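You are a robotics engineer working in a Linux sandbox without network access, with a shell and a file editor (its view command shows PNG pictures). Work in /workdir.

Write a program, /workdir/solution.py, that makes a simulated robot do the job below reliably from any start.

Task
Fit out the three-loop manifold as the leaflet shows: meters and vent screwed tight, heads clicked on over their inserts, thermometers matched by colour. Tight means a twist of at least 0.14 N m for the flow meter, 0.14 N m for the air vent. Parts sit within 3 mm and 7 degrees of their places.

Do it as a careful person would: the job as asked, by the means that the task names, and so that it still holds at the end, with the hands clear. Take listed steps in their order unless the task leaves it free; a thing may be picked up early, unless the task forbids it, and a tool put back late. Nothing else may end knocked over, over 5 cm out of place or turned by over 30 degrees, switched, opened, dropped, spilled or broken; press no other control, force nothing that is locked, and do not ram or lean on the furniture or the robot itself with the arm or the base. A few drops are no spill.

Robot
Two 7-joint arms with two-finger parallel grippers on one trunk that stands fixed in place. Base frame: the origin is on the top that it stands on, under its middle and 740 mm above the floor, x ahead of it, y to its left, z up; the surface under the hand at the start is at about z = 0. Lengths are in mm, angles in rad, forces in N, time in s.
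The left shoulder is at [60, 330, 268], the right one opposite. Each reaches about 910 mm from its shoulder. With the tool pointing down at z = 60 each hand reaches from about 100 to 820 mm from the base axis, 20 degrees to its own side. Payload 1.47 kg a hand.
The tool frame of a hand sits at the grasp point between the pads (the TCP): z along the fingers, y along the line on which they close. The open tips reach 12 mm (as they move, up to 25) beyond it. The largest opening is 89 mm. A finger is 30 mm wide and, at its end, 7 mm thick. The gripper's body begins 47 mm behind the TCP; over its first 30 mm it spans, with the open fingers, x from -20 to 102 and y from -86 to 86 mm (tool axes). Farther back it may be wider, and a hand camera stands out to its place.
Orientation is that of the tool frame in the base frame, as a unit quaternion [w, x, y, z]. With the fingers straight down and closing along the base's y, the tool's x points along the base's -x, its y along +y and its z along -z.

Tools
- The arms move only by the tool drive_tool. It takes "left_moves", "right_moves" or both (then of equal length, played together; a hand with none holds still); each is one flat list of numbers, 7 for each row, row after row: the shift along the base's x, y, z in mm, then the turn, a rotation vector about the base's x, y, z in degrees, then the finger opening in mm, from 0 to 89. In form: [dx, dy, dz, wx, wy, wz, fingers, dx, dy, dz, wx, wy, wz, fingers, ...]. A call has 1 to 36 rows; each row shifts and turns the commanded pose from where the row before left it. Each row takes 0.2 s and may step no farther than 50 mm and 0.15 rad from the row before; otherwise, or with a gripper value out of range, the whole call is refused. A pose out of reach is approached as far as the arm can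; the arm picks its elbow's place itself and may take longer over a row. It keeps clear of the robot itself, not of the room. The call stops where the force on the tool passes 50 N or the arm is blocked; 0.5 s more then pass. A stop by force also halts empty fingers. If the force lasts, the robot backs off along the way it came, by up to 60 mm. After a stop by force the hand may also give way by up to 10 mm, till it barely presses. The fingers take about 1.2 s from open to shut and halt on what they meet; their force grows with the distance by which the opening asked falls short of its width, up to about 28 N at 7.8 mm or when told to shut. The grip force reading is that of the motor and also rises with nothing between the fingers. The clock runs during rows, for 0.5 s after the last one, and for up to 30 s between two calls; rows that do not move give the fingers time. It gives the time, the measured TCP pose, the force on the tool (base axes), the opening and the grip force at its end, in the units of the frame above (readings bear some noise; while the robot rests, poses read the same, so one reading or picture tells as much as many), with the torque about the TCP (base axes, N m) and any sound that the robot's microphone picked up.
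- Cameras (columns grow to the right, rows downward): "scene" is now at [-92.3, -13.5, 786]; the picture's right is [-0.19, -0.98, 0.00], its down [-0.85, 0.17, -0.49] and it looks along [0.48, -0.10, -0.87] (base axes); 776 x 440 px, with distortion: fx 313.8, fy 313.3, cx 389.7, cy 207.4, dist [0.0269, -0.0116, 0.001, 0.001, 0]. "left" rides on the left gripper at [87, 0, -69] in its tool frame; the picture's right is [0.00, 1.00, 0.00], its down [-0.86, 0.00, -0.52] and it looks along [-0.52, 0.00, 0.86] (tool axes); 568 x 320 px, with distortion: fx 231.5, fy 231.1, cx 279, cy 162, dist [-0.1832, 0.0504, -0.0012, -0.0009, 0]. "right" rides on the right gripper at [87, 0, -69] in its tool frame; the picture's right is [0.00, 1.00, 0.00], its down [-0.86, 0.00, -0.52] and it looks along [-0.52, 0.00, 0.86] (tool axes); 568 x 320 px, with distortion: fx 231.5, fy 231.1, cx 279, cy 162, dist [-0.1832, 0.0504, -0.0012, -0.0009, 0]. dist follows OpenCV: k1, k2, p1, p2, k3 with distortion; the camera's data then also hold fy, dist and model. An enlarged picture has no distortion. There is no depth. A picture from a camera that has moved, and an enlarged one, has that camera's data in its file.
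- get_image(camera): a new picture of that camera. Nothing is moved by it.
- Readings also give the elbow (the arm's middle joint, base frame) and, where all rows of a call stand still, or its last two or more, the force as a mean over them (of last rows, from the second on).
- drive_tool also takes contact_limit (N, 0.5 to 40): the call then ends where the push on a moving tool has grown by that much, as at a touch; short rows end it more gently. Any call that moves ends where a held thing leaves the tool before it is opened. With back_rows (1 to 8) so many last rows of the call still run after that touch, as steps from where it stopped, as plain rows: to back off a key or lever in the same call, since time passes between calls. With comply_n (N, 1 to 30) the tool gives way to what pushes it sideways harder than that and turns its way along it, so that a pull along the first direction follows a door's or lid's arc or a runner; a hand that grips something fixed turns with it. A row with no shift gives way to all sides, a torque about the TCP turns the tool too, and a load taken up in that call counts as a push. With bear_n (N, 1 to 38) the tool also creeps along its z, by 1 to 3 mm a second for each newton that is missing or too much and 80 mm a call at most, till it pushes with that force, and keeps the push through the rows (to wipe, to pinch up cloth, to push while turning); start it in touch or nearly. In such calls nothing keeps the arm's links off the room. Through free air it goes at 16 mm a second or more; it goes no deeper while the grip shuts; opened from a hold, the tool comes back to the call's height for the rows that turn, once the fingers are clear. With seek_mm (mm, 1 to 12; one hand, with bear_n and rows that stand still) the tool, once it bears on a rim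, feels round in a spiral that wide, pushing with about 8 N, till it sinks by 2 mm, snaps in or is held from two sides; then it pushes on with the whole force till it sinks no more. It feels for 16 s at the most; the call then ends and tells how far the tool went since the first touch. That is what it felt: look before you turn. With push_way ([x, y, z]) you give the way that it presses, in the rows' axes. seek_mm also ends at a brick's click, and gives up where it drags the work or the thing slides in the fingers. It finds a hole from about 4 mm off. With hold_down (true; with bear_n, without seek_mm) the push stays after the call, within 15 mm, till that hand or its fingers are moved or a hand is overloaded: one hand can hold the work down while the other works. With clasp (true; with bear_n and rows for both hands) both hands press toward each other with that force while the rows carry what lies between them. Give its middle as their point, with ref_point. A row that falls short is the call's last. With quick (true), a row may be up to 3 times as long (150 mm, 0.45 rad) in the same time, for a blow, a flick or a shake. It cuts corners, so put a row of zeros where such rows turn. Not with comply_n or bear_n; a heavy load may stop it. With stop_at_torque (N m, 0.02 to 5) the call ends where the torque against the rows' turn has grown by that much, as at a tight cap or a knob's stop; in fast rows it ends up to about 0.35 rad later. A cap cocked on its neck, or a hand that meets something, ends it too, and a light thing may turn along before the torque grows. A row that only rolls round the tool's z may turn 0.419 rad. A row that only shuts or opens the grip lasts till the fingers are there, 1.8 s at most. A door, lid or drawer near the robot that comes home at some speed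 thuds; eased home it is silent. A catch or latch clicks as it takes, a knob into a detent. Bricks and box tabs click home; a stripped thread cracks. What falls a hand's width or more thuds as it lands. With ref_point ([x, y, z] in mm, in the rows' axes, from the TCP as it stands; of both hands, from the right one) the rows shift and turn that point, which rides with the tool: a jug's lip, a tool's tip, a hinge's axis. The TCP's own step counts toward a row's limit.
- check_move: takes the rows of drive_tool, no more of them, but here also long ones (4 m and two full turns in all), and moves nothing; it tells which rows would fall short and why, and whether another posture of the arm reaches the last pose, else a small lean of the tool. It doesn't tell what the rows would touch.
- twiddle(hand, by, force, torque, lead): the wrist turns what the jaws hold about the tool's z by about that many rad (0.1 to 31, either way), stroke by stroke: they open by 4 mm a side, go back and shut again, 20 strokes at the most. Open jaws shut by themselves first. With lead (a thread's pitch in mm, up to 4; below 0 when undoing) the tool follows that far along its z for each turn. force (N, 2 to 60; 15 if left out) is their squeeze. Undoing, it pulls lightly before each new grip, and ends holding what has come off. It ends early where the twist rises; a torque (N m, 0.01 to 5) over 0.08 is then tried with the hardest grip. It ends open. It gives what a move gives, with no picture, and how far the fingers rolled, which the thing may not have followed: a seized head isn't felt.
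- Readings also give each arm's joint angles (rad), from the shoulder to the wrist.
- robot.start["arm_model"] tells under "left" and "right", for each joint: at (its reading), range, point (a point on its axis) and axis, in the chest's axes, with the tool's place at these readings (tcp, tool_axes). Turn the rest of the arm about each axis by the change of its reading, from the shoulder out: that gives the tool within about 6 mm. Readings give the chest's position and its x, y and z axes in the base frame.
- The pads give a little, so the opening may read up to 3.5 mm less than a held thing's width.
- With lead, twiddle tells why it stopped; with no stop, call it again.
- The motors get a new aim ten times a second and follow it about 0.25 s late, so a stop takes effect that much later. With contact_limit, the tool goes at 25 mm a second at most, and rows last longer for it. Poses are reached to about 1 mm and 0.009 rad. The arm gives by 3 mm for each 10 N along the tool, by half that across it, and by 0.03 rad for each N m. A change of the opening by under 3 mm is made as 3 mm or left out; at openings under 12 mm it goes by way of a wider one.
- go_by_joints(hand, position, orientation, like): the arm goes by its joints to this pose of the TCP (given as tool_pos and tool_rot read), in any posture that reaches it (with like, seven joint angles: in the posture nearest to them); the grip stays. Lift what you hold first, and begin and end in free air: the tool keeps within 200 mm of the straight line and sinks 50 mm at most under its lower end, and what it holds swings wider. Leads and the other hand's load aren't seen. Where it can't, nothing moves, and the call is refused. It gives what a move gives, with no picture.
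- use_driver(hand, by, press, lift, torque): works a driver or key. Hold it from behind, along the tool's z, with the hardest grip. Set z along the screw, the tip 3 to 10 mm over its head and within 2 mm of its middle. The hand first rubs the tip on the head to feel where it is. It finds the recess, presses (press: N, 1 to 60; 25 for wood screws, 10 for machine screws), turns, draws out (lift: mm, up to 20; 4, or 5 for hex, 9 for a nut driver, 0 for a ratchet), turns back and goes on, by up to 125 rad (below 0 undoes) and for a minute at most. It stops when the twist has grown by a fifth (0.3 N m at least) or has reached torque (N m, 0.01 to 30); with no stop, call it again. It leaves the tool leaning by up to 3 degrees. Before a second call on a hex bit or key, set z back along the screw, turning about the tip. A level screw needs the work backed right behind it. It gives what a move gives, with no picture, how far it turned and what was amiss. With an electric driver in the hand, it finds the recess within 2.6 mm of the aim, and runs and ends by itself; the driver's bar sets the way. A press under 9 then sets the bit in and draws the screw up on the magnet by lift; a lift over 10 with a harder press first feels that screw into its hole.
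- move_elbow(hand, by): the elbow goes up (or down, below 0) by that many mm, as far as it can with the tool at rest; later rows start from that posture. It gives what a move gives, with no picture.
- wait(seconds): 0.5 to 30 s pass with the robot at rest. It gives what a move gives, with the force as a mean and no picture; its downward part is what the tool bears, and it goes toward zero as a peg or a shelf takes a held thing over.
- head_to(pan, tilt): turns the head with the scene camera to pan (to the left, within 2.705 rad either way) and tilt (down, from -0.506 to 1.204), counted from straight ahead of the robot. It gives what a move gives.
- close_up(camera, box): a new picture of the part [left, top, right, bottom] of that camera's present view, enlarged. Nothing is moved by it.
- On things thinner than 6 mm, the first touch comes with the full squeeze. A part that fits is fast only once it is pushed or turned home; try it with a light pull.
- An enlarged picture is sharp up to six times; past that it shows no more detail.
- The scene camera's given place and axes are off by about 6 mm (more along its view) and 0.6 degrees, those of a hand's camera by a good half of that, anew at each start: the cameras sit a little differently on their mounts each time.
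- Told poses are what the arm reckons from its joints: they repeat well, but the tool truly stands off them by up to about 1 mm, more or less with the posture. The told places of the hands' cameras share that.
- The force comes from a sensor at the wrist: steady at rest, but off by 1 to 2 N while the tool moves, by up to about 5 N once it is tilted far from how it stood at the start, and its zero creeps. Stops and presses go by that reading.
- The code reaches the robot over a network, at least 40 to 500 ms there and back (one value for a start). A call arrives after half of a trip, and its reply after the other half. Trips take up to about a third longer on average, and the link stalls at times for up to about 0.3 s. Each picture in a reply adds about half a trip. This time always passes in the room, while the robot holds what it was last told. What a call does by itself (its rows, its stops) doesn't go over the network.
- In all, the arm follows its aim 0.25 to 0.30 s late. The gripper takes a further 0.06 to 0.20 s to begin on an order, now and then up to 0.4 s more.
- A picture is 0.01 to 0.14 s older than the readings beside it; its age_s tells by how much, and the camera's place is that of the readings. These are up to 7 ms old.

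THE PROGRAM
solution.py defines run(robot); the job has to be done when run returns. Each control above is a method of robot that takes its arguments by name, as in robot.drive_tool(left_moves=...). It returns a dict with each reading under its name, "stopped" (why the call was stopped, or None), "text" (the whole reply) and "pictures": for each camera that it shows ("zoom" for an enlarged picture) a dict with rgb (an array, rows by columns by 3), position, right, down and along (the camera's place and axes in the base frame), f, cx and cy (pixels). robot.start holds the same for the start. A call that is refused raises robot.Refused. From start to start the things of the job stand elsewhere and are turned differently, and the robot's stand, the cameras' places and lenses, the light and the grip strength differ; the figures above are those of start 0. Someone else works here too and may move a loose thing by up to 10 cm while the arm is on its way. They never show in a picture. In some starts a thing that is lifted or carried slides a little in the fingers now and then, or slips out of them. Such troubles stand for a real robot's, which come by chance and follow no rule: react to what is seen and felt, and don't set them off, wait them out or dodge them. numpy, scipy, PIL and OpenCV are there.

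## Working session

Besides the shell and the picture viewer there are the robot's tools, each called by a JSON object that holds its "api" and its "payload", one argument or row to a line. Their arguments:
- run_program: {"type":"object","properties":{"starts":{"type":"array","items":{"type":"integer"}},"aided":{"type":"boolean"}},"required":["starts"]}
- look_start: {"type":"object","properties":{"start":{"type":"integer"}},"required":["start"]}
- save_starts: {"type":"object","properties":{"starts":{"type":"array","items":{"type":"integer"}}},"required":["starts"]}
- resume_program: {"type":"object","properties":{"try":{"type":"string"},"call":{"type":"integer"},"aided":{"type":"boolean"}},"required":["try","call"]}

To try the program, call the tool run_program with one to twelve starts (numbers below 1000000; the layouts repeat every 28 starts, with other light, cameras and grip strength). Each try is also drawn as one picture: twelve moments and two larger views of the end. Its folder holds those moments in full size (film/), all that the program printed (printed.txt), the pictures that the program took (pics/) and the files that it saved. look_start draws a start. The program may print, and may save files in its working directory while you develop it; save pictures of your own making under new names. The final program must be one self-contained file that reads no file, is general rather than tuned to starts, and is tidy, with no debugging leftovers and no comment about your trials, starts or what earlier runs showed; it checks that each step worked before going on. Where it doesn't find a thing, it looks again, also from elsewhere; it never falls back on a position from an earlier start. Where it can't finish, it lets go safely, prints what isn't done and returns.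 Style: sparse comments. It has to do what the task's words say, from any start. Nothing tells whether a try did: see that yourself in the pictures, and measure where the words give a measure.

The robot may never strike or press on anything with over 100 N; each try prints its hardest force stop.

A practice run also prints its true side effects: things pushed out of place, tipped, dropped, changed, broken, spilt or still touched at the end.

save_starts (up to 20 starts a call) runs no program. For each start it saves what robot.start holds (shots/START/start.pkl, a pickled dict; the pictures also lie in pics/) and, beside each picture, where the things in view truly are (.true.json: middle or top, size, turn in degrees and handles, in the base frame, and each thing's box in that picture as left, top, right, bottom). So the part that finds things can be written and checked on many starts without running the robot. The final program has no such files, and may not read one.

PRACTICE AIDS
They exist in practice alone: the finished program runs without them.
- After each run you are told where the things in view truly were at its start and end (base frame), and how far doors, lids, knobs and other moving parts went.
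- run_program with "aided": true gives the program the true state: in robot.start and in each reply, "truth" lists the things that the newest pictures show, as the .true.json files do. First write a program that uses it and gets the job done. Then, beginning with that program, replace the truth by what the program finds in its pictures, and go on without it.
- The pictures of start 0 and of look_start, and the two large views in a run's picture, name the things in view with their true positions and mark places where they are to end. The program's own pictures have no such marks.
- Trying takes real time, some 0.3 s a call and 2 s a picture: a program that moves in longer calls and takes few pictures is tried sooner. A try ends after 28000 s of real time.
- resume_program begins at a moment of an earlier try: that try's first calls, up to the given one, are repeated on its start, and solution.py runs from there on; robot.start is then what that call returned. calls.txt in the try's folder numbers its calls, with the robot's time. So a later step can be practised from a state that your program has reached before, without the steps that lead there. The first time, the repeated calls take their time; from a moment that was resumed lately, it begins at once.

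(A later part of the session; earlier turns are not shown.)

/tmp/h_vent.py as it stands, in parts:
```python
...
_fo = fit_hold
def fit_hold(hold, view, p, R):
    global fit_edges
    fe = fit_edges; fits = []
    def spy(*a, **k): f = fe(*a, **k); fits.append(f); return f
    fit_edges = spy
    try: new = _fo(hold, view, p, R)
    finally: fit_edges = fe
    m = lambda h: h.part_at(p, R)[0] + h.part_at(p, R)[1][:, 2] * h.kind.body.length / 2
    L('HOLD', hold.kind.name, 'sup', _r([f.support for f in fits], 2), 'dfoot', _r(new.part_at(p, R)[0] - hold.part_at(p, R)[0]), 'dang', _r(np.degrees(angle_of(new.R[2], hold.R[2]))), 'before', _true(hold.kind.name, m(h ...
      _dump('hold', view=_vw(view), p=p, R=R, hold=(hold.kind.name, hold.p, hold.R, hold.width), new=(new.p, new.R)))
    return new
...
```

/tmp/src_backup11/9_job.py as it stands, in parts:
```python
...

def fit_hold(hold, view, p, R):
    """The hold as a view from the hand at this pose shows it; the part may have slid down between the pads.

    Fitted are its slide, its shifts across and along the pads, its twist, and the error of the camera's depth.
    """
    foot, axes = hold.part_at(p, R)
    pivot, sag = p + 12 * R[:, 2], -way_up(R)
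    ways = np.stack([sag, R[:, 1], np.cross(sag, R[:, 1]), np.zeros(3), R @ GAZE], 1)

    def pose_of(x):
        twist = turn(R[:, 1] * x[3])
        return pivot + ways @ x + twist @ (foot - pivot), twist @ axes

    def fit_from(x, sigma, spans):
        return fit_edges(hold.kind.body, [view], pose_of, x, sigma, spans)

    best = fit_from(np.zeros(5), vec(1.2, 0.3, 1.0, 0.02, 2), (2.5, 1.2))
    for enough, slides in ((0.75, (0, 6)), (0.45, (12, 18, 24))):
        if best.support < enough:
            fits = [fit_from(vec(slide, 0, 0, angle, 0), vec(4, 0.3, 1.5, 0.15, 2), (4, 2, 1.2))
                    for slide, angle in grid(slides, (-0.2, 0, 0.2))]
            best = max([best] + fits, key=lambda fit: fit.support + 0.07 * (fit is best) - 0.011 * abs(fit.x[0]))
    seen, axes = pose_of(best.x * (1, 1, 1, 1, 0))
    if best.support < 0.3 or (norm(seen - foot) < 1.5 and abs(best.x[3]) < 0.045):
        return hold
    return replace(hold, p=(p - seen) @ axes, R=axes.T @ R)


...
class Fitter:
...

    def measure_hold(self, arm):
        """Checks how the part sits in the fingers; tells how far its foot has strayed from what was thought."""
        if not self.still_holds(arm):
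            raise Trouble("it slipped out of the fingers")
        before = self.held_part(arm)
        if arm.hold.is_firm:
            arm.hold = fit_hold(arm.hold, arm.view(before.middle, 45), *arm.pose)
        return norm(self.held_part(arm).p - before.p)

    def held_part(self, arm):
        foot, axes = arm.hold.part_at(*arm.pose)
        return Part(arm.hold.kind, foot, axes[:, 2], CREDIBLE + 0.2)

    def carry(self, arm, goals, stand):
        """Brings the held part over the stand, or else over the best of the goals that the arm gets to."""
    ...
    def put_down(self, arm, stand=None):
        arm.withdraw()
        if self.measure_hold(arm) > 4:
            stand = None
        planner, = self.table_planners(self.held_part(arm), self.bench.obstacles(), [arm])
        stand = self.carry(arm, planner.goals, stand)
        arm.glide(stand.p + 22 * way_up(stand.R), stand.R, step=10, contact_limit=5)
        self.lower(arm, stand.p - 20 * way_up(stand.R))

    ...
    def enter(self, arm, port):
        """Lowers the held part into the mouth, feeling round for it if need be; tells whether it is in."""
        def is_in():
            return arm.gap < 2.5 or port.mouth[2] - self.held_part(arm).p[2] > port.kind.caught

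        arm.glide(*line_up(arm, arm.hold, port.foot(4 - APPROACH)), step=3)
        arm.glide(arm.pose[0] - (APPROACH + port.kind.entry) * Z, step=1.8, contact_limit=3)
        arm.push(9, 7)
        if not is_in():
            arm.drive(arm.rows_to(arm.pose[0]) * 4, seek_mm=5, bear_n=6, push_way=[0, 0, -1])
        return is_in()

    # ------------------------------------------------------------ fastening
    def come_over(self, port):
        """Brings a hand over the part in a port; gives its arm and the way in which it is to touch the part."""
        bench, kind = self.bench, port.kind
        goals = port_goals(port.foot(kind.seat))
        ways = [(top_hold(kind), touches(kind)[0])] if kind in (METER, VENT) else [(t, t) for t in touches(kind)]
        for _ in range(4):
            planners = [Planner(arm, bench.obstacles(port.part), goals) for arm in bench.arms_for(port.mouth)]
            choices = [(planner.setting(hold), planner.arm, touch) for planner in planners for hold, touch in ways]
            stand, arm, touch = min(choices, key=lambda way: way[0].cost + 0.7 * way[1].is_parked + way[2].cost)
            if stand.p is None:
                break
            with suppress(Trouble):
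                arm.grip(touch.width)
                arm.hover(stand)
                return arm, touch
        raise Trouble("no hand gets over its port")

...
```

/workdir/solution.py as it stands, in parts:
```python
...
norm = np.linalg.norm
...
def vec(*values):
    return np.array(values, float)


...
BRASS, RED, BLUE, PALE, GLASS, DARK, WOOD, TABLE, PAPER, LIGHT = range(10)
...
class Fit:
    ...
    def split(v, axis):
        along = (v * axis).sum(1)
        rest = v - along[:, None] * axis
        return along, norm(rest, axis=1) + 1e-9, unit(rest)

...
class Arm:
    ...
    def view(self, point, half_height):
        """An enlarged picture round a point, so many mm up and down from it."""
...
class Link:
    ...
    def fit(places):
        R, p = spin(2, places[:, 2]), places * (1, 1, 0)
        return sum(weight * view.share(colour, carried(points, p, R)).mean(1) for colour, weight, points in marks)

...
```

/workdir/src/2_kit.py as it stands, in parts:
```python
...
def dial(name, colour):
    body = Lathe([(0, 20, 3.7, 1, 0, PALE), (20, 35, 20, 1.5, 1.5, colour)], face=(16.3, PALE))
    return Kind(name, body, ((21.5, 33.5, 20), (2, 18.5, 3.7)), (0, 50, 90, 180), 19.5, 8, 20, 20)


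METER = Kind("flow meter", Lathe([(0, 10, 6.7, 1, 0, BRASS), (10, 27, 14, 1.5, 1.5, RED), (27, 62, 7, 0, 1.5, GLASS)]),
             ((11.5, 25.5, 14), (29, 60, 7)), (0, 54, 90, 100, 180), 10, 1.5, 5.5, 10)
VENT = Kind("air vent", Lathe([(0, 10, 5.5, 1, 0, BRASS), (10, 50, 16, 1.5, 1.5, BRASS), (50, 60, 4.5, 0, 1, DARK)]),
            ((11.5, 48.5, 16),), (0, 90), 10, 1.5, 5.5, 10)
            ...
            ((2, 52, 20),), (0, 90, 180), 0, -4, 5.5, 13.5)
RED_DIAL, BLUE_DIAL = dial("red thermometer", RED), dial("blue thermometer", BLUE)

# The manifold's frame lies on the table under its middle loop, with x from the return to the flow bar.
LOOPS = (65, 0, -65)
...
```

```bash
cd /workdir && python3 - <<'EOF'
p='src/9_job.py'; s=open(p).read()
def rep(a,b,n=1):
    global s
    assert s.count(a)==n,(a,s.count(a)); s=s.replace(a,b)
rep('''def fit_hold(hold, view, p, R):
    """The hold as a view from the hand at this pose shows it; the part may have slid down between the pads.

    Fitted are its slide, its shifts across and along the pads, its twist, and the error of the camera's depth.
    """''','''def fit_hold(hold, view, p, R, may_twist):
    """The hold as a view from the hand at this pose shows it; the part may have slid down between the pads.

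    Fitted are its slide, its shifts across and along the pads, its twist, and the error of the camera's depth.
    A twist shows poorly from the hand, so it takes clear evidence where none is to be expected.
    """''')
rep('''    best = fit_from(np.zeros(5), vec(1.2''','''    def merit(fit):
        return fit.support + 0.07 * (fit is best) - 0.011 * abs(fit.x[0]) - 0.8 * abs(fit.x[3]) * (not may_twist)

    best = fit_from(np.zeros(5), vec(1.2''')
rep('''max([best] + fits, key=lambda fit: fit.support + 0.07 * (fit is best) - 0.011 * abs(fit.x[0]))''','max([best] + fits, key=merit)')
rep('def measure_hold(self, arm):','def measure_hold(self, arm, may_twist=True):')
rep('arm.view(before.middle, 45), *arm.pose)','arm.view(before.middle, 45), *arm.pose, may_twist)')
rep('''            if self.measure_hold(arm) > 4:
                self.carry(arm, goals, None)''','''            if self.measure_hold(arm, may_twist=False) > 4:
                self.carry(arm, goals, None)''')
rep('''        def is_in():
            return arm.gap < 2.5 or port.mouth[2] - self.held_part(arm).p[2] > port.kind.caught
''','''        def is_in(depth):
            *aside, height = self.held_part(arm).p - port.mouth
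            return arm.gap < 2.5 or (height < -depth and norm(aside) < 5)
''')
rep('''        if not is_in():
''','''        if not is_in(port.kind.caught + 2 * (port.kind in THREADED)):
''')
rep('        return is_in()\n','        return is_in(port.kind.caught)\n')
rep('kind in (METER, VENT)','kind in THREADED',2)
open(p,'w').write(s)
p='src/2_kit.py'; s=open(p).read()
rep('''dial("blue thermometer", BLUE)
''','''dial("blue thermometer", BLUE)
THREADED = (METER, VENT)
''')
open(p,'w').write(s)
for p in ('dev/harness.py','/tmp/h_vent.py'):
    s=open(p).read()
    rep('def fit_hold(hold, view, p, R):','def fit_hold(hold, view, p, R, may_twist):'); rep('_fo(hold, view, p, R)','_fo(hold, view, p, R, may_twist)')
    open(p,'w').write(s)
EOF
grep -n "METER, VENT" src/*.py; grep -n "measure_hold" dev/harness.py /tmp/h_vent.py; diff dev/harness.py /tmp/h_vent.py
python3 dev/build.py 9 && cp solution.py /tmp/final_v4.py && diff /tmp/final_v3.py /tmp/final_v4.py; awk 'length>120' /tmp/final_v4.py | wc -l
python3 dev/build.py 9 /tmp/h_vent.py && sed -i 's/port.kind.caught + 2 \* (port.kind in THREADED)/port.kind.caught + 20 * (port.kind in THREADED)/' solution.py && grep -c "20 \* (port.kind in THREADED" solution.py
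```

```text
src/2_kit.py:31:THREADED = (METER, VENT)
147a148,152
> _cp = Fitter.complete
> def _cp1(self, port):
>     if port.kind is INSERT: raise Trouble('enough')
>     _cp(self, port)
> Fitter.complete = _cp1
292a293
> THREADED = (METER, VENT)
1971c1972
< def fit_hold(hold, view, p, R):
---
> def fit_hold(hold, view, p, R, may_twist):
1974a1976
>     A twist shows poorly from the hand, so it takes clear evidence where none is to be expected.
1986a1989,1991
>     def merit(fit):
>         return fit.support + 0.07 * (fit is best) - 0.011 * abs(fit.x[0]) - 0.8 * abs(fit.x[3]) * (not may_twist)
> 
1992c1997
<             best = max([best] + fits, key=lambda fit: fit.support + 0.07 * (fit is best) - 0.011 * abs(fit.x[0]))
---
>             best = max([best] + fits, key=merit)
2172c2177
<     def measure_hold(self, arm):
---
>     def measure_hold(self, arm, may_twist=True):
2178c2183
<             arm.hold = fit_hold(arm.hold, arm.view(before.middle, 45), *arm.pose)
---
>             arm.hold = fit_hold(arm.hold, arm.view(before.middle, 45), *arm.pose, may_twist)
2228c2233
<             if self.measure_hold(arm) > 4:
---
>             if self.measure_hold(arm, may_twist=False) > 4:
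2240,2241c2245,2247
<         def is_in():
<             return arm.gap < 2.5 or port.mouth[2] - self.held_part(arm).p[2] > port.kind.caught
---
>         def is_in(depth):
>             *aside, height = self.held_part(arm).p - port.mouth
>             return arm.gap < 2.5 or (height < -depth and norm(aside) < 5)
2246c2252
<         if not is_in():
---
>         if not is_in(port.kind.caught + 2 * (port.kind in THREADED)):
2248c2254
<         return is_in()
---
>         return is_in(port.kind.caught)
2256c2262
<         ways = [(top_hold(kind), touches(kind)[0])] if kind in (METER, VENT) else [(t, t) for t in touches(kind)]
---
>         ways = [(top_hold(kind), touches(kind)[0])] if kind in THREADED else [(t, t) for t in touches(kind)]
2305c2311
<         if port.kind in (METER, VENT):
---
>         if port.kind in THREADED:
0
1
```

{"api": "run_program", "payload": {
  "starts": [588,589,590,591,593,594],
  "aided": true
}}

```text
start 588: the program ran to its end; ended at 996 s after 356 calls; force stops 0; side effects: none; picture: runs/050_start588/film.png
truly, at the start (base frame, mm): valve insert middle [181.0, 126.0, 15.0], turned 15.0 degrees; valve insert middle [241.0, 62.0, 15.0], turned -58.0 degrees; valve insert middle [320.0, 108.0, 15.0], turned 39.0 degrees; blue thermometer middle [122.0, 124.0, 18.0], turned -131.0 degrees; red thermometer middle [370.0, 260.0, 22.0], turned -77.0 degrees; actuator head middle [407.0, -716.0, 20.0], turned -52.0 degrees; flow meter middle [131.0, -534.0, 14.0], turned 174.0 degrees; actuator head middle [244.0, -581.0, 20.0], turned -147.0 degrees; flow meter middle [250.0, -444.0, 14.0], turned 73.0 degrees; actuator head middle [371.0, -602.0, 20.0], turned 159.0 degrees; flow meter middle [325.0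, -493.0, 45.0], turned -88.0 degrees; air vent middle [401.0, -533.0, 16.0], turned -87.0 degrees; manifold leaflet middle [593.0, -79.0, 133.0], turned -91.0 degrees; meter holder middle [297.0, -494.0, 12.0], turned -88.0 degrees
truly, at the end (base frame, mm): valve insert middle [181.0, 126.0, 15.0], turned 15.0 degrees; valve insert middle [241.0, 62.0, 15.0], turned -58.0 degrees; valve insert middle [320.0, 108.0, 15.0], turned 39.0 degrees; blue thermometer middle [122.0, 124.0, 18.0], turned -131.0 degrees; red thermometer middle [370.0, 260.0, 22.0], turned -77.0 degrees; actuator head middle [407.0, -716.0, 20.0], turned -52.0 degrees; flow meter middle [336.0, -130.0, 115.0], turned 74.0 degrees; actuator head middle [244.0, -581.0, 20.0], turned -147.0 degrees; flow meter middle [336.0, -260.0, 115.0], turned 50.0 degrees; actuator head middle [371.0, -602.0, 20.0], turned 159.0 degrees; flow meter middle [336.0, -195.0, 115.0], turned -100.0 degrees; air vent middle [336.0, -323.0, 114.0], turned -23.0 degrees
flow meter: it slipped out of the fingers
Stopped: enough
Not done: valve insert, valve insert, valve insert, actuator head, actuator head, actuator head, red thermometer, blue thermometer
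sim 996 real 727 cpu 30

start 589: the program ran to its end; ended at 1036 s after 345 calls; force stops 0; side effects: none; picture: runs/050_start589/film.png
truly, at the start (base frame, mm): valve insert middle [162.0, 496.0, 15.0], turned -41.0 degrees; valve insert middle [322.0, 417.0, 15.0], turned -115.0 degrees; valve insert middle [348.0, 350.0, 15.0], turned -177.0 degrees; blue thermometer middle [295.0, 559.0, 21.0], turned -48.0 degrees; red thermometer middle [362.0, 519.0, 22.0], turned -94.0 degrees; actuator head middle [386.0, -298.0, 27.0], turned -114.0 degrees; flow meter middle [212.0, -92.0, 17.0], turned -66.0 degrees; actuator head middle [290.0, -270.0, 27.0], turned -95.0 degrees; flow meter middle [278.0, -154.0, 14.0], turned -100.0 degrees; actuator head middle [182.0, -282.0, 20.0], turned 31.0 degrees; flow meter middle [339.0, -111.0, 14.0], turned -64.0 degrees; air vent middle [427.0, -100.0, 16.0], turned -154.0 degrees; valve holder middle [330.0, 491.0, 12.0], turned -94.0 degrees; staple carton middle [570.0, 600.0, 35.0], turned -78.0 degrees; manifold leaflet middle [596.0, 179.0, 133.0], turned -75.0 degrees; meter holder middle [310.0, -195.0, 12.0], turned -90.0 degrees
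truly, at the end (base frame, mm): valve insert middle [322.0, 417.0, 15.0], turned -115.0 degrees; valve insert middle [348.0, 350.0, 15.0], turned -177.0 degrees; blue thermometer middle [295.0, 559.0, 21.0], turned -48.0 degrees; red thermometer middle [362.0, 519.0, 22.0], turned -94.0 degrees; actuator head middle [386.0, -298.0, 27.0], turned -114.0 degrees; flow meter middle [336.0, 105.0, 115.0], turned 1.0 degrees; actuator head middle [290.0, -270.0, 27.0], turned -95.0 degrees; flow meter middle [336.0, 40.0, 115.0], turned 58.0 degrees; actuator head middle [182.0, -282.0, 20.0], turned 31.0 degrees; flow meter middle [336.0, 170.0, 115.0], turned 21.0 degrees; air vent middle [336.0, -23.0, 114.0], turned -30.0 degrees
Stopped: enough
Not done: valve insert, valve insert, valve insert, actuator head, actuator head, actuator head, red thermometer, blue thermometer
sim 1036 real 728 cpu 28

start 590: the program ran to its end; ended at 1140 s after 397 calls; force stops 0; side effects: none; picture: runs/050_start590/film.png
truly, at the start (base frame, mm): valve insert middle [359.0, 382.0, 15.0], turned 48.0 degrees; valve insert middle [433.0, 382.0, 15.0], turned -176.0 degrees; blue thermometer middle [262.0, 572.0, 20.0], turned -37.0 degrees; red thermometer middle [431.0, 538.0, 18.0], turned 1.0 degrees; actuator head middle [401.0, -252.0, 27.0], turned -116.0 degrees; flow meter middle [60.0, -228.0, 14.0], turned -154.0 degrees; actuator head middle [326.0, -326.0, 27.0], turned -63.0 degrees; flow meter middle [119.0, -113.0, 14.0], turned -118.0 degrees; actuator head middle [185.0, -306.0, 20.0], turned -141.0 degrees; flow meter middle [170.0, -138.0, 14.0], turned 121.0 degrees; air vent middle [399.0, -95.0, 16.0], turned -111.0 degrees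; valve holder middle [211.0, 498.0, 12.0], turned -124.0 degrees; manifold leaflet middle [587.0, 254.0, 133.0], turned -96.0 degrees; staple carton middle [570.0, 600.0, 35.0], turned -78.0 degrees
truly, at the end (base frame, mm): valve insert middle [359.0, 382.0, 15.0], turned 48.0 degrees; valve insert middle [433.0, 382.0, 15.0], turned -176.0 degrees; blue thermometer middle [262.0, 572.0, 20.0], turned -37.0 degrees; red thermometer middle [431.0, 538.0, 18.0], turned 1.0 degrees; actuator head middle [401.0, -252.0, 27.0], turned -116.0 degrees; flow meter middle [336.0, 105.0, 115.0], turned -25.0 degrees; actuator head middle [326.0, -326.0, 27.0], turned -63.0 degrees; flow meter middle [336.0, 170.0, 115.0], turned -93.0 degrees; actuator head middle [185.0, -306.0, 20.0], turned -141.0 degrees; flow meter middle [336.0, 40.0, 115.0], turned -52.0 degrees; air vent middle [336.0, -23.0, 114.0], turned -26.0 degrees
Stopped: enough
Not done: valve insert, valve insert, valve insert, actuator head, actuator head, actuator head, red thermometer, blue thermometer
sim 1140 real 842 cpu 40

start 591: the program ran to its end; ended at 1061 s after 356 calls; force stops 0; side effects: none; picture: runs/050_start591/film.png
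truly, at the start (base frame, mm): valve insert middle [67.0, 96.0, 12.0], turned -33.0 degrees; valve insert middle [178.0, 77.0, 27.0], turned -95.0 degrees; valve insert middle [305.0, 42.0, 15.0], turned -59.0 degrees; blue thermometer middle [311.0, 230.0, 18.0], turned 151.0 degrees; red thermometer middle [305.0, 161.0, 20.0], turned 86.0 degrees; actuator head middle [363.0, -688.0, 20.0], turned 85.0 degrees; flow meter middle [132.0, -529.0, 13.0], turned 126.0 degrees; actuator head middle [188.0, -632.0, 20.0], turned 175.0 degrees; flow meter middle [226.0, -501.0, 14.0], turned 82.0 degrees; actuator head middle [289.0, -661.0, 20.0], turned 70.0 degrees; flow meter middle [323.0, -589.0, 14.0], turned 85.0 degrees; air vent middle [337.0, -489.0, 16.0], turned -173.0 degrees; manifold leaflet middle [500.0, -147.0, 133.0], turned -86.0 degrees; valve holder middle [181.0, 113.0, 12.0], turned -95.0 degrees
truly, at the end (base frame, mm): valve insert middle [67.0, 96.0, 12.0], turned -33.0 degrees; valve insert middle [178.0, 77.0, 27.0], turned -95.0 degrees; valve insert middle [305.0, 42.0, 15.0], turned -59.0 degrees; blue thermometer middle [311.0, 230.0, 18.0], turned 151.0 degrees; red thermometer middle [305.0, 161.0, 20.0], turned 86.0 degrees; actuator head middle [363.0, -688.0, 20.0], turned 85.0 degrees; flow meter middle [286.0, -310.0, 115.0], turned -6.0 degrees; actuator head middle [188.0, -632.0, 20.0], turned 175.0 degrees; flow meter middle [286.0, -245.0, 115.0], turned 22.0 degrees; actuator head middle [289.0, -661.0, 20.0], turned 70.0 degrees; flow meter middle [286.0, -180.0, 115.0], turned 38.0 degrees; air vent middle [286.0, -373.0, 114.0], turned -123.0 degrees
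Stopped: enough
Not done: valve insert, valve insert, valve insert, actuator head, actuator head, actuator head, red thermometer, blue thermometer
sim 1060 real 769 cpu 30

start 593: the program ran to its end; ended at 893 s after 343 calls; force stops 0; side effects: none; picture: runs/050_start593/film.png
truly, at the start (base frame, mm): valve insert middle [173.0, 73.0, 15.0], turned 113.0 degrees; valve insert middle [265.0, 62.0, 15.0], turned -110.0 degrees; valve insert middle [324.0, 31.0, 15.0], turned 74.0 degrees; blue thermometer middle [102.0, 31.0, 18.0], turned -9.0 degrees; red thermometer middle [238.0, 231.0, 18.0], turned -20.0 degrees; actuator head middle [297.0, -755.0, 20.0], turned 68.0 degrees; flow meter middle [71.0, -507.0, 14.0], turned 173.0 degrees; actuator head middle [212.0, -730.0, 20.0], turned 142.0 degrees; flow meter middle [197.0, -441.0, 14.0], turned -96.0 degrees; actuator head middle [111.0, -652.0, 20.0], turned -3.0 degrees; flow meter middle [270.0, -628.0, 14.0], turned -86.0 degrees; air vent middle [316.0, -689.0, 16.0], turned 38.0 degrees; manifold leaflet middle [498.0, -109.0, 133.0], turned -81.0 degrees; valve holder middle [240.0, 150.0, 12.0], turned -90.0 degrees
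truly, at the end (base frame, mm): valve insert middle [173.0, 73.0, 15.0], turned 113.0 degrees; valve insert middle [265.0, 62.0, 15.0], turned -110.0 degrees; valve insert middle [324.0, 31.0, 15.0], turned 74.0 degrees; blue thermometer middle [102.0, 31.0, 18.0], turned -9.0 degrees; red thermometer middle [238.0, 231.0, 18.0], turned -20.0 degrees; actuator head middle [297.0, -755.0, 20.0], turned 68.0 degrees; flow meter middle [286.0, -180.0, 115.0], turned 26.0 degrees; actuator head middle [212.0, -730.0, 20.0], turned 142.0 degrees; flow meter middle [286.0, -310.0, 115.0], turned -18.0 degrees; actuator head middle [111.0, -652.0, 20.0], turned -3.0 degrees; flow meter middle [286.0, -245.0, 115.0], turned -111.0 degrees; air vent middle [286.0, -373.0, 114.0], turned -43.0 degrees
Stopped: enough
Not done: valve insert, valve insert, valve insert, actuator head, actuator head, actuator head, red thermometer, blue thermometer
sim 893 real 658 cpu 26

start 594: the program ran to its end; ended at 1051 s after 399 calls; force stops 0; side effects: none; picture: runs/050_start594/film.png
truly, at the start (base frame, mm): valve insert middle [122.0, 150.0, 15.0], turned -89.0 degrees; valve insert middle [208.0, 8.0, 15.0], turned 83.0 degrees; valve insert middle [345.0, 109.0, 15.0], turned -84.0 degrees; blue thermometer middle [190.0, 180.0, 22.0], turned -90.0 degrees; red thermometer middle [270.0, 180.0, 22.0], turned -90.0 degrees; actuator head middle [367.0, -657.0, 20.0], turned 88.0 degrees; flow meter middle [116.0, -476.0, 14.0], turned 0.0 degrees; actuator head middle [274.0, -668.0, 27.0], turned -72.0 degrees; flow meter middle [241.0, -489.0, 14.0], turned -98.0 degrees; actuator head middle [65.0, -640.0, 20.0], turned -149.0 degrees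; flow meter middle [285.0, -483.0, 14.0], turned -178.0 degrees; air vent middle [358.0, -502.0, 16.0], turned 95.0 degrees; manifold leaflet middle [530.0, -205.0, 133.0], turned -109.0 degrees; valve holder middle [240.0, 150.0, 12.0], turned -90.0 degrees; meter holder middle [260.0, -545.0, 12.0], turned -90.0 degrees
truly, at the end (base frame, mm): valve insert middle [122.0, 150.0, 15.0], turned -89.0 degrees; valve insert middle [208.0, 8.0, 15.0], turned 83.0 degrees; valve insert middle [345.0, 109.0, 15.0], turned -84.0 degrees; blue thermometer middle [190.0, 180.0, 22.0], turned -90.0 degrees; red thermometer middle [270.0, 180.0, 22.0], turned -90.0 degrees; actuator head middle [367.0, -657.0, 20.0], turned 88.0 degrees; flow meter middle [286.0, -180.0, 115.0], turned 2.0 degrees; actuator head middle [274.0, -668.0, 27.0], turned -72.0 degrees; flow meter middle [286.0, -245.0, 115.0], turned -31.0 degrees; actuator head middle [65.0, -640.0, 20.0], turned -149.0 degrees; flow meter middle [286.0, -310.0, 115.0], turned -14.0 degrees; air vent middle [286.0, -373.0, 114.0], turned -32.0 degrees
Stopped: enough
Not done: valve insert, valve insert, valve insert, actuator head, actuator head, actuator head, red thermometer, blue thermometer
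sim 1051 real 822 cpu 43
```

```bash
cd /workdir && cp /tmp/final_v3.py solution.py; R=$(ls runs | tail -1 | cut -c1-3); echo $R; for f in runs/${R}_*/log.txt; do echo $f; grep -h -A1 "seek_mm" $f | grep -v "^--" | sed -e 's/\[0.0, 0.0, 0.0, 0.0, 0.0, 0.0\] {.*}//' | cut -c1-170 | paste - - | sed -e 's/stopped in row . (.* hand)//' | cut -c1-220; grep "= feel\|!!" $f | awk '{printf "%s ", $NF} END {print ""}'; done
```

```text
050
runs/050_start588/log.txt
 198.7 #117     drive r  -> [352.4, -122.0, 120.6] gap 27.7 F [2.2, -1.4, 5.0] ['the right tool went since the first touch: [0.1, -0.5, -0.1]']	 198.7 #117 LET_GO foot [336.9, -130.3, 89.0]
 404.1 #184     drive r  -> [336.3, -194.5, 126.9] gap 27.7 F [-0.2, 0.2, 0.8] ['the right tool went since the first touch: [0.0, 0.0, 0.0]', 'stopped in row 4 (right han	 404.1 #184 LET_GO foot [336.3, -194.0, 88.7]
 645.6 #260     drive r  -> [356.8, -260.1, 116.4] gap 27.7 F [0.4, 1.2, 5.2] ['the right tool went since the first touch: [-0.3, 0.3, -0.2]']	 645.6 #260 LET_GO foot [336.3, -260.7, 87.8]
 866.2 #334     drive r  -> [352.9, -328.2, 127.0] gap 31.3 F [-0.9, 0.2, 1.9] ['the right tool went since the first touch: [0.1, 0.2, 0.0]', 'stopped in row 4 (right han	 866.2 #334 LET_GO foot [336.7, -324.0, 87.9]
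4.1 -0.0 fingers fingers 4.2 -0.1 4.4 -0.3 4.3 -0.2 
runs/050_start589/log.txt
 224.6 #120     drive l  -> [351.4, 171.7, 149.1] gap 14.7 F [5.3, -10.4, 4.5] ['the left tool went since the first touch: [-2.6, 1.7, 0.9]']	 224.6 #120 LET_GO foot [334.6, 169.9, 89.5]
 423.9 #177     drive r  -> [357.2, 99.5, 113.0] gap 27.5 F [-1.3, 0.5, 0.9] ['the right tool went since the first touch: [0.0, 0.1, 0.0]', '	 423.9 #177 LET_GO foot [336.5, 104.9, 89.4]
 703.4 #270     drive r  -> [357.9, 40.3, 117.3] gap 27.5 F [-1.2, 1.3, 0.5] ['the right tool went since the first touch: [0.0, 0.1, -0.1]', 'stopped in row 4 (right hand	 703.4 #270 LET_GO foot [336.1, 40.3, 88.7]
 884.2 #319     drive r  -> [352.9, -27.4, 127.9] gap 31.5 F [-1.2, 1.3, 0.1] ['the right tool went since the first touch: [-0.2, -0.2, 0.1]', 'stopped in row 4 (right ha	 884.2 #319 LET_GO foot [336.2, -23.0, 87.8]
4.5 -0.2 4.5 -0.0 4.4 0.1 4.7 -0.0 
runs/050_start590/log.txt
 200.2 #118     drive l  -> [345.7, 153.5, 117.6] gap 27.6 F [0.3, 0.7, 0.4] ['the left tool went since the first touch: [0.3, 0.2, 0.0]', ': 	 200.2 #118 LET_GO foot [335.8, 169.7, 89.5]
 473.2 #210     drive r  -> [355.8, 103.9, 118.6] gap 27.6 F [6.7, -0.6, 3.8] ['the right tool went since the first touch: [-0.5, -1.3, -0.2]']	 473.2 #210 LET_GO foot [335.4, 105.4, 89.3]
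 695.1 #268     drive l  -> [352.2, 30.4, 143.6] gap 14.9 F [2.0, 0.0, 5.2] ['the left tool went since the first touch: [-0.7, 0.3, 0.4]']	 695.1 #268 LET_GO foot [336.1, 39.2, 89.7]
1005.2 #372     drive r  -> [352.1, -27.0, 134.0] gap 31.6 F [0.5, 2.0, 0.1] ['the right tool went since the first touch: [0.0, 0.0, 0.0]', '	1005.2 #372 LET_GO foot [336.0, -22.7, 88.8]
4.5 -0.1 4.6 0.2 4.4 -0.2 4.3 -0.2 
runs/050_start591/log.txt
 237.4 #131     drive r  -> [297.4, -161.0, 118.1] gap 27.2 F [1.4, -1.1, -1.5] ['the right tool went since the first touch: [-0.5, -0.6, 0.3]', 'stopped in row 4 (right 	 237.4 #131 LET_GO foot [286.2, -180.0, 89.0]
 487.3 #210     drive r  -> [295.6, -261.9, 120.7] gap 27.2 F [-0.2, -1.7, -2.7] ['the right tool went since the first touch: [-0.2, -0.2, 0.0]', 'stopped in row 4 (right	 487.3 #210 LET_GO foot [286.1, -245.2, 89.3]
 738.5 #286     drive r  -> [299.8, -324.7, 117.3] gap 27.6 F [-0.4, -4.6, 0.7] ['the right tool went since the first touch: [-0.5, -0.5, -0.4]']	 738.5 #286 LET_GO foot [286.0, -309.9, 88.8]
 915.4 #332     drive r  -> [282.1, -389.9, 136.0] gap 31.9 F [-2.5, -0.5, 1.2] ['the right tool went since the first touch: [-0.1, -0.5, -0.6]']	 915.4 #332 LET_GO foot [287.1, -372.3, 89.4]
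4.5 -0.1 4.4 0.1 4.5 -0.0 4.3 0.1 
runs/050_start593/log.txt
 227.4 #146     drive r  -> [295.3, -163.8, 118.0] gap 27.5 F [-0.1, -1.0, 0.9] ['the right tool went since the first touch: [0.2, -0.2, 0.0]', 'stopped in row 4 (right h	 227.4 #146 LET_GO foot [285.4, -180.3, 89.2]
 391.2 #198     drive r  -> [294.1, -260.3, 121.7] gap 27.5 F [0.8, 0.1, 0.5] ['the right tool went since the first touch: [-0.3, -0.2, -0.1]', 'stopped in row 4 (right h	 391.2 #198 LET_GO foot [285.1, -244.3, 90.7]
 603.1 #275     drive r  -> [302.2, -318.9, 119.5] gap 27.5 F [1.3, 0.2, 0.3] ['the right tool went since the first touch: [0.2, 0.3, 0.0]', 'stopped in row 4 (right hand	 603.1 #275 LET_GO foot [285.4, -309.4, 90.4]
 758.1 #321     drive r  -> [299.5, -386.1, 121.9] gap 32.0 F [0.9, -0.4, 0.2] ['the right tool went since the first touch: [-0.1, -0.1, 0.0]', 'stopped in row 4 (right h	 758.1 #321 LET_GO foot [285.7, -372.1, 90.4]
3.9 -0.7 4.0 -0.6 3.8 -0.6 3.8 -0.6 
runs/050_start594/log.txt
 254.0 #149     drive l  -> [306.4, -179.2, 116.1] gap 27.2 F [1.4, 3.5, 6.4] ['the left tool went since the first touch: [0.4, 0.9, -0.5]']	 254.0 #149 LET_GO foot [286.2, -180.5, 88.0]
 525.8 #243     drive l  -> [304.4, -244.0, 119.1] gap 27.6 F [-4.0, 8.6, 7.7] ['the left tool went since the first touch: [0.3, 0.9, -1.0]']	 525.8 #243 LET_GO foot [285.6, -244.9, 87.7]
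 706.4 #297     drive r  -> [296.0, -327.7, 117.4] gap 27.6 F [2.5, 2.3, 5.6] ['the right tool went since the first touch: [-0.2, -0.3, -0.1]']	 706.4 #297 LET_GO foot [285.8, -310.4, 88.8]
 928.1 #376     drive r  -> [298.4, -386.1, 120.5] gap 31.2 F [-0.8, 0.2, 0.3] ['the right tool went since the first touch: [-0.2, -0.2, 0.0]', 'stopped in row 4 (right h	 928.1 #376 LET_GO foot [286.2, -373.5, 88.1]
4.4 -0.2 4.5 -0.1 4.4 -0.0 4.5 -0.0 
```

```bash
cd /workdir && cp /tmp/final_v4.py solution.py && rm -rf /tmp/src_backup12 && cp -r src /tmp/src_backup12 && grep -c "truth\|_S\[" solution.py
cat > dev/judge.py <<'EOF'
import sys,glob
for d in sorted(sum([glob.glob(f'/workdir/runs/{a}_*') for a in sys.argv[1:]],[])):
    print(d.split('/')[-1], '|', ' / '.join(open(d+'/printed.txt').read().strip().split('\n'))[:400])
EOF
```

```text
0
```

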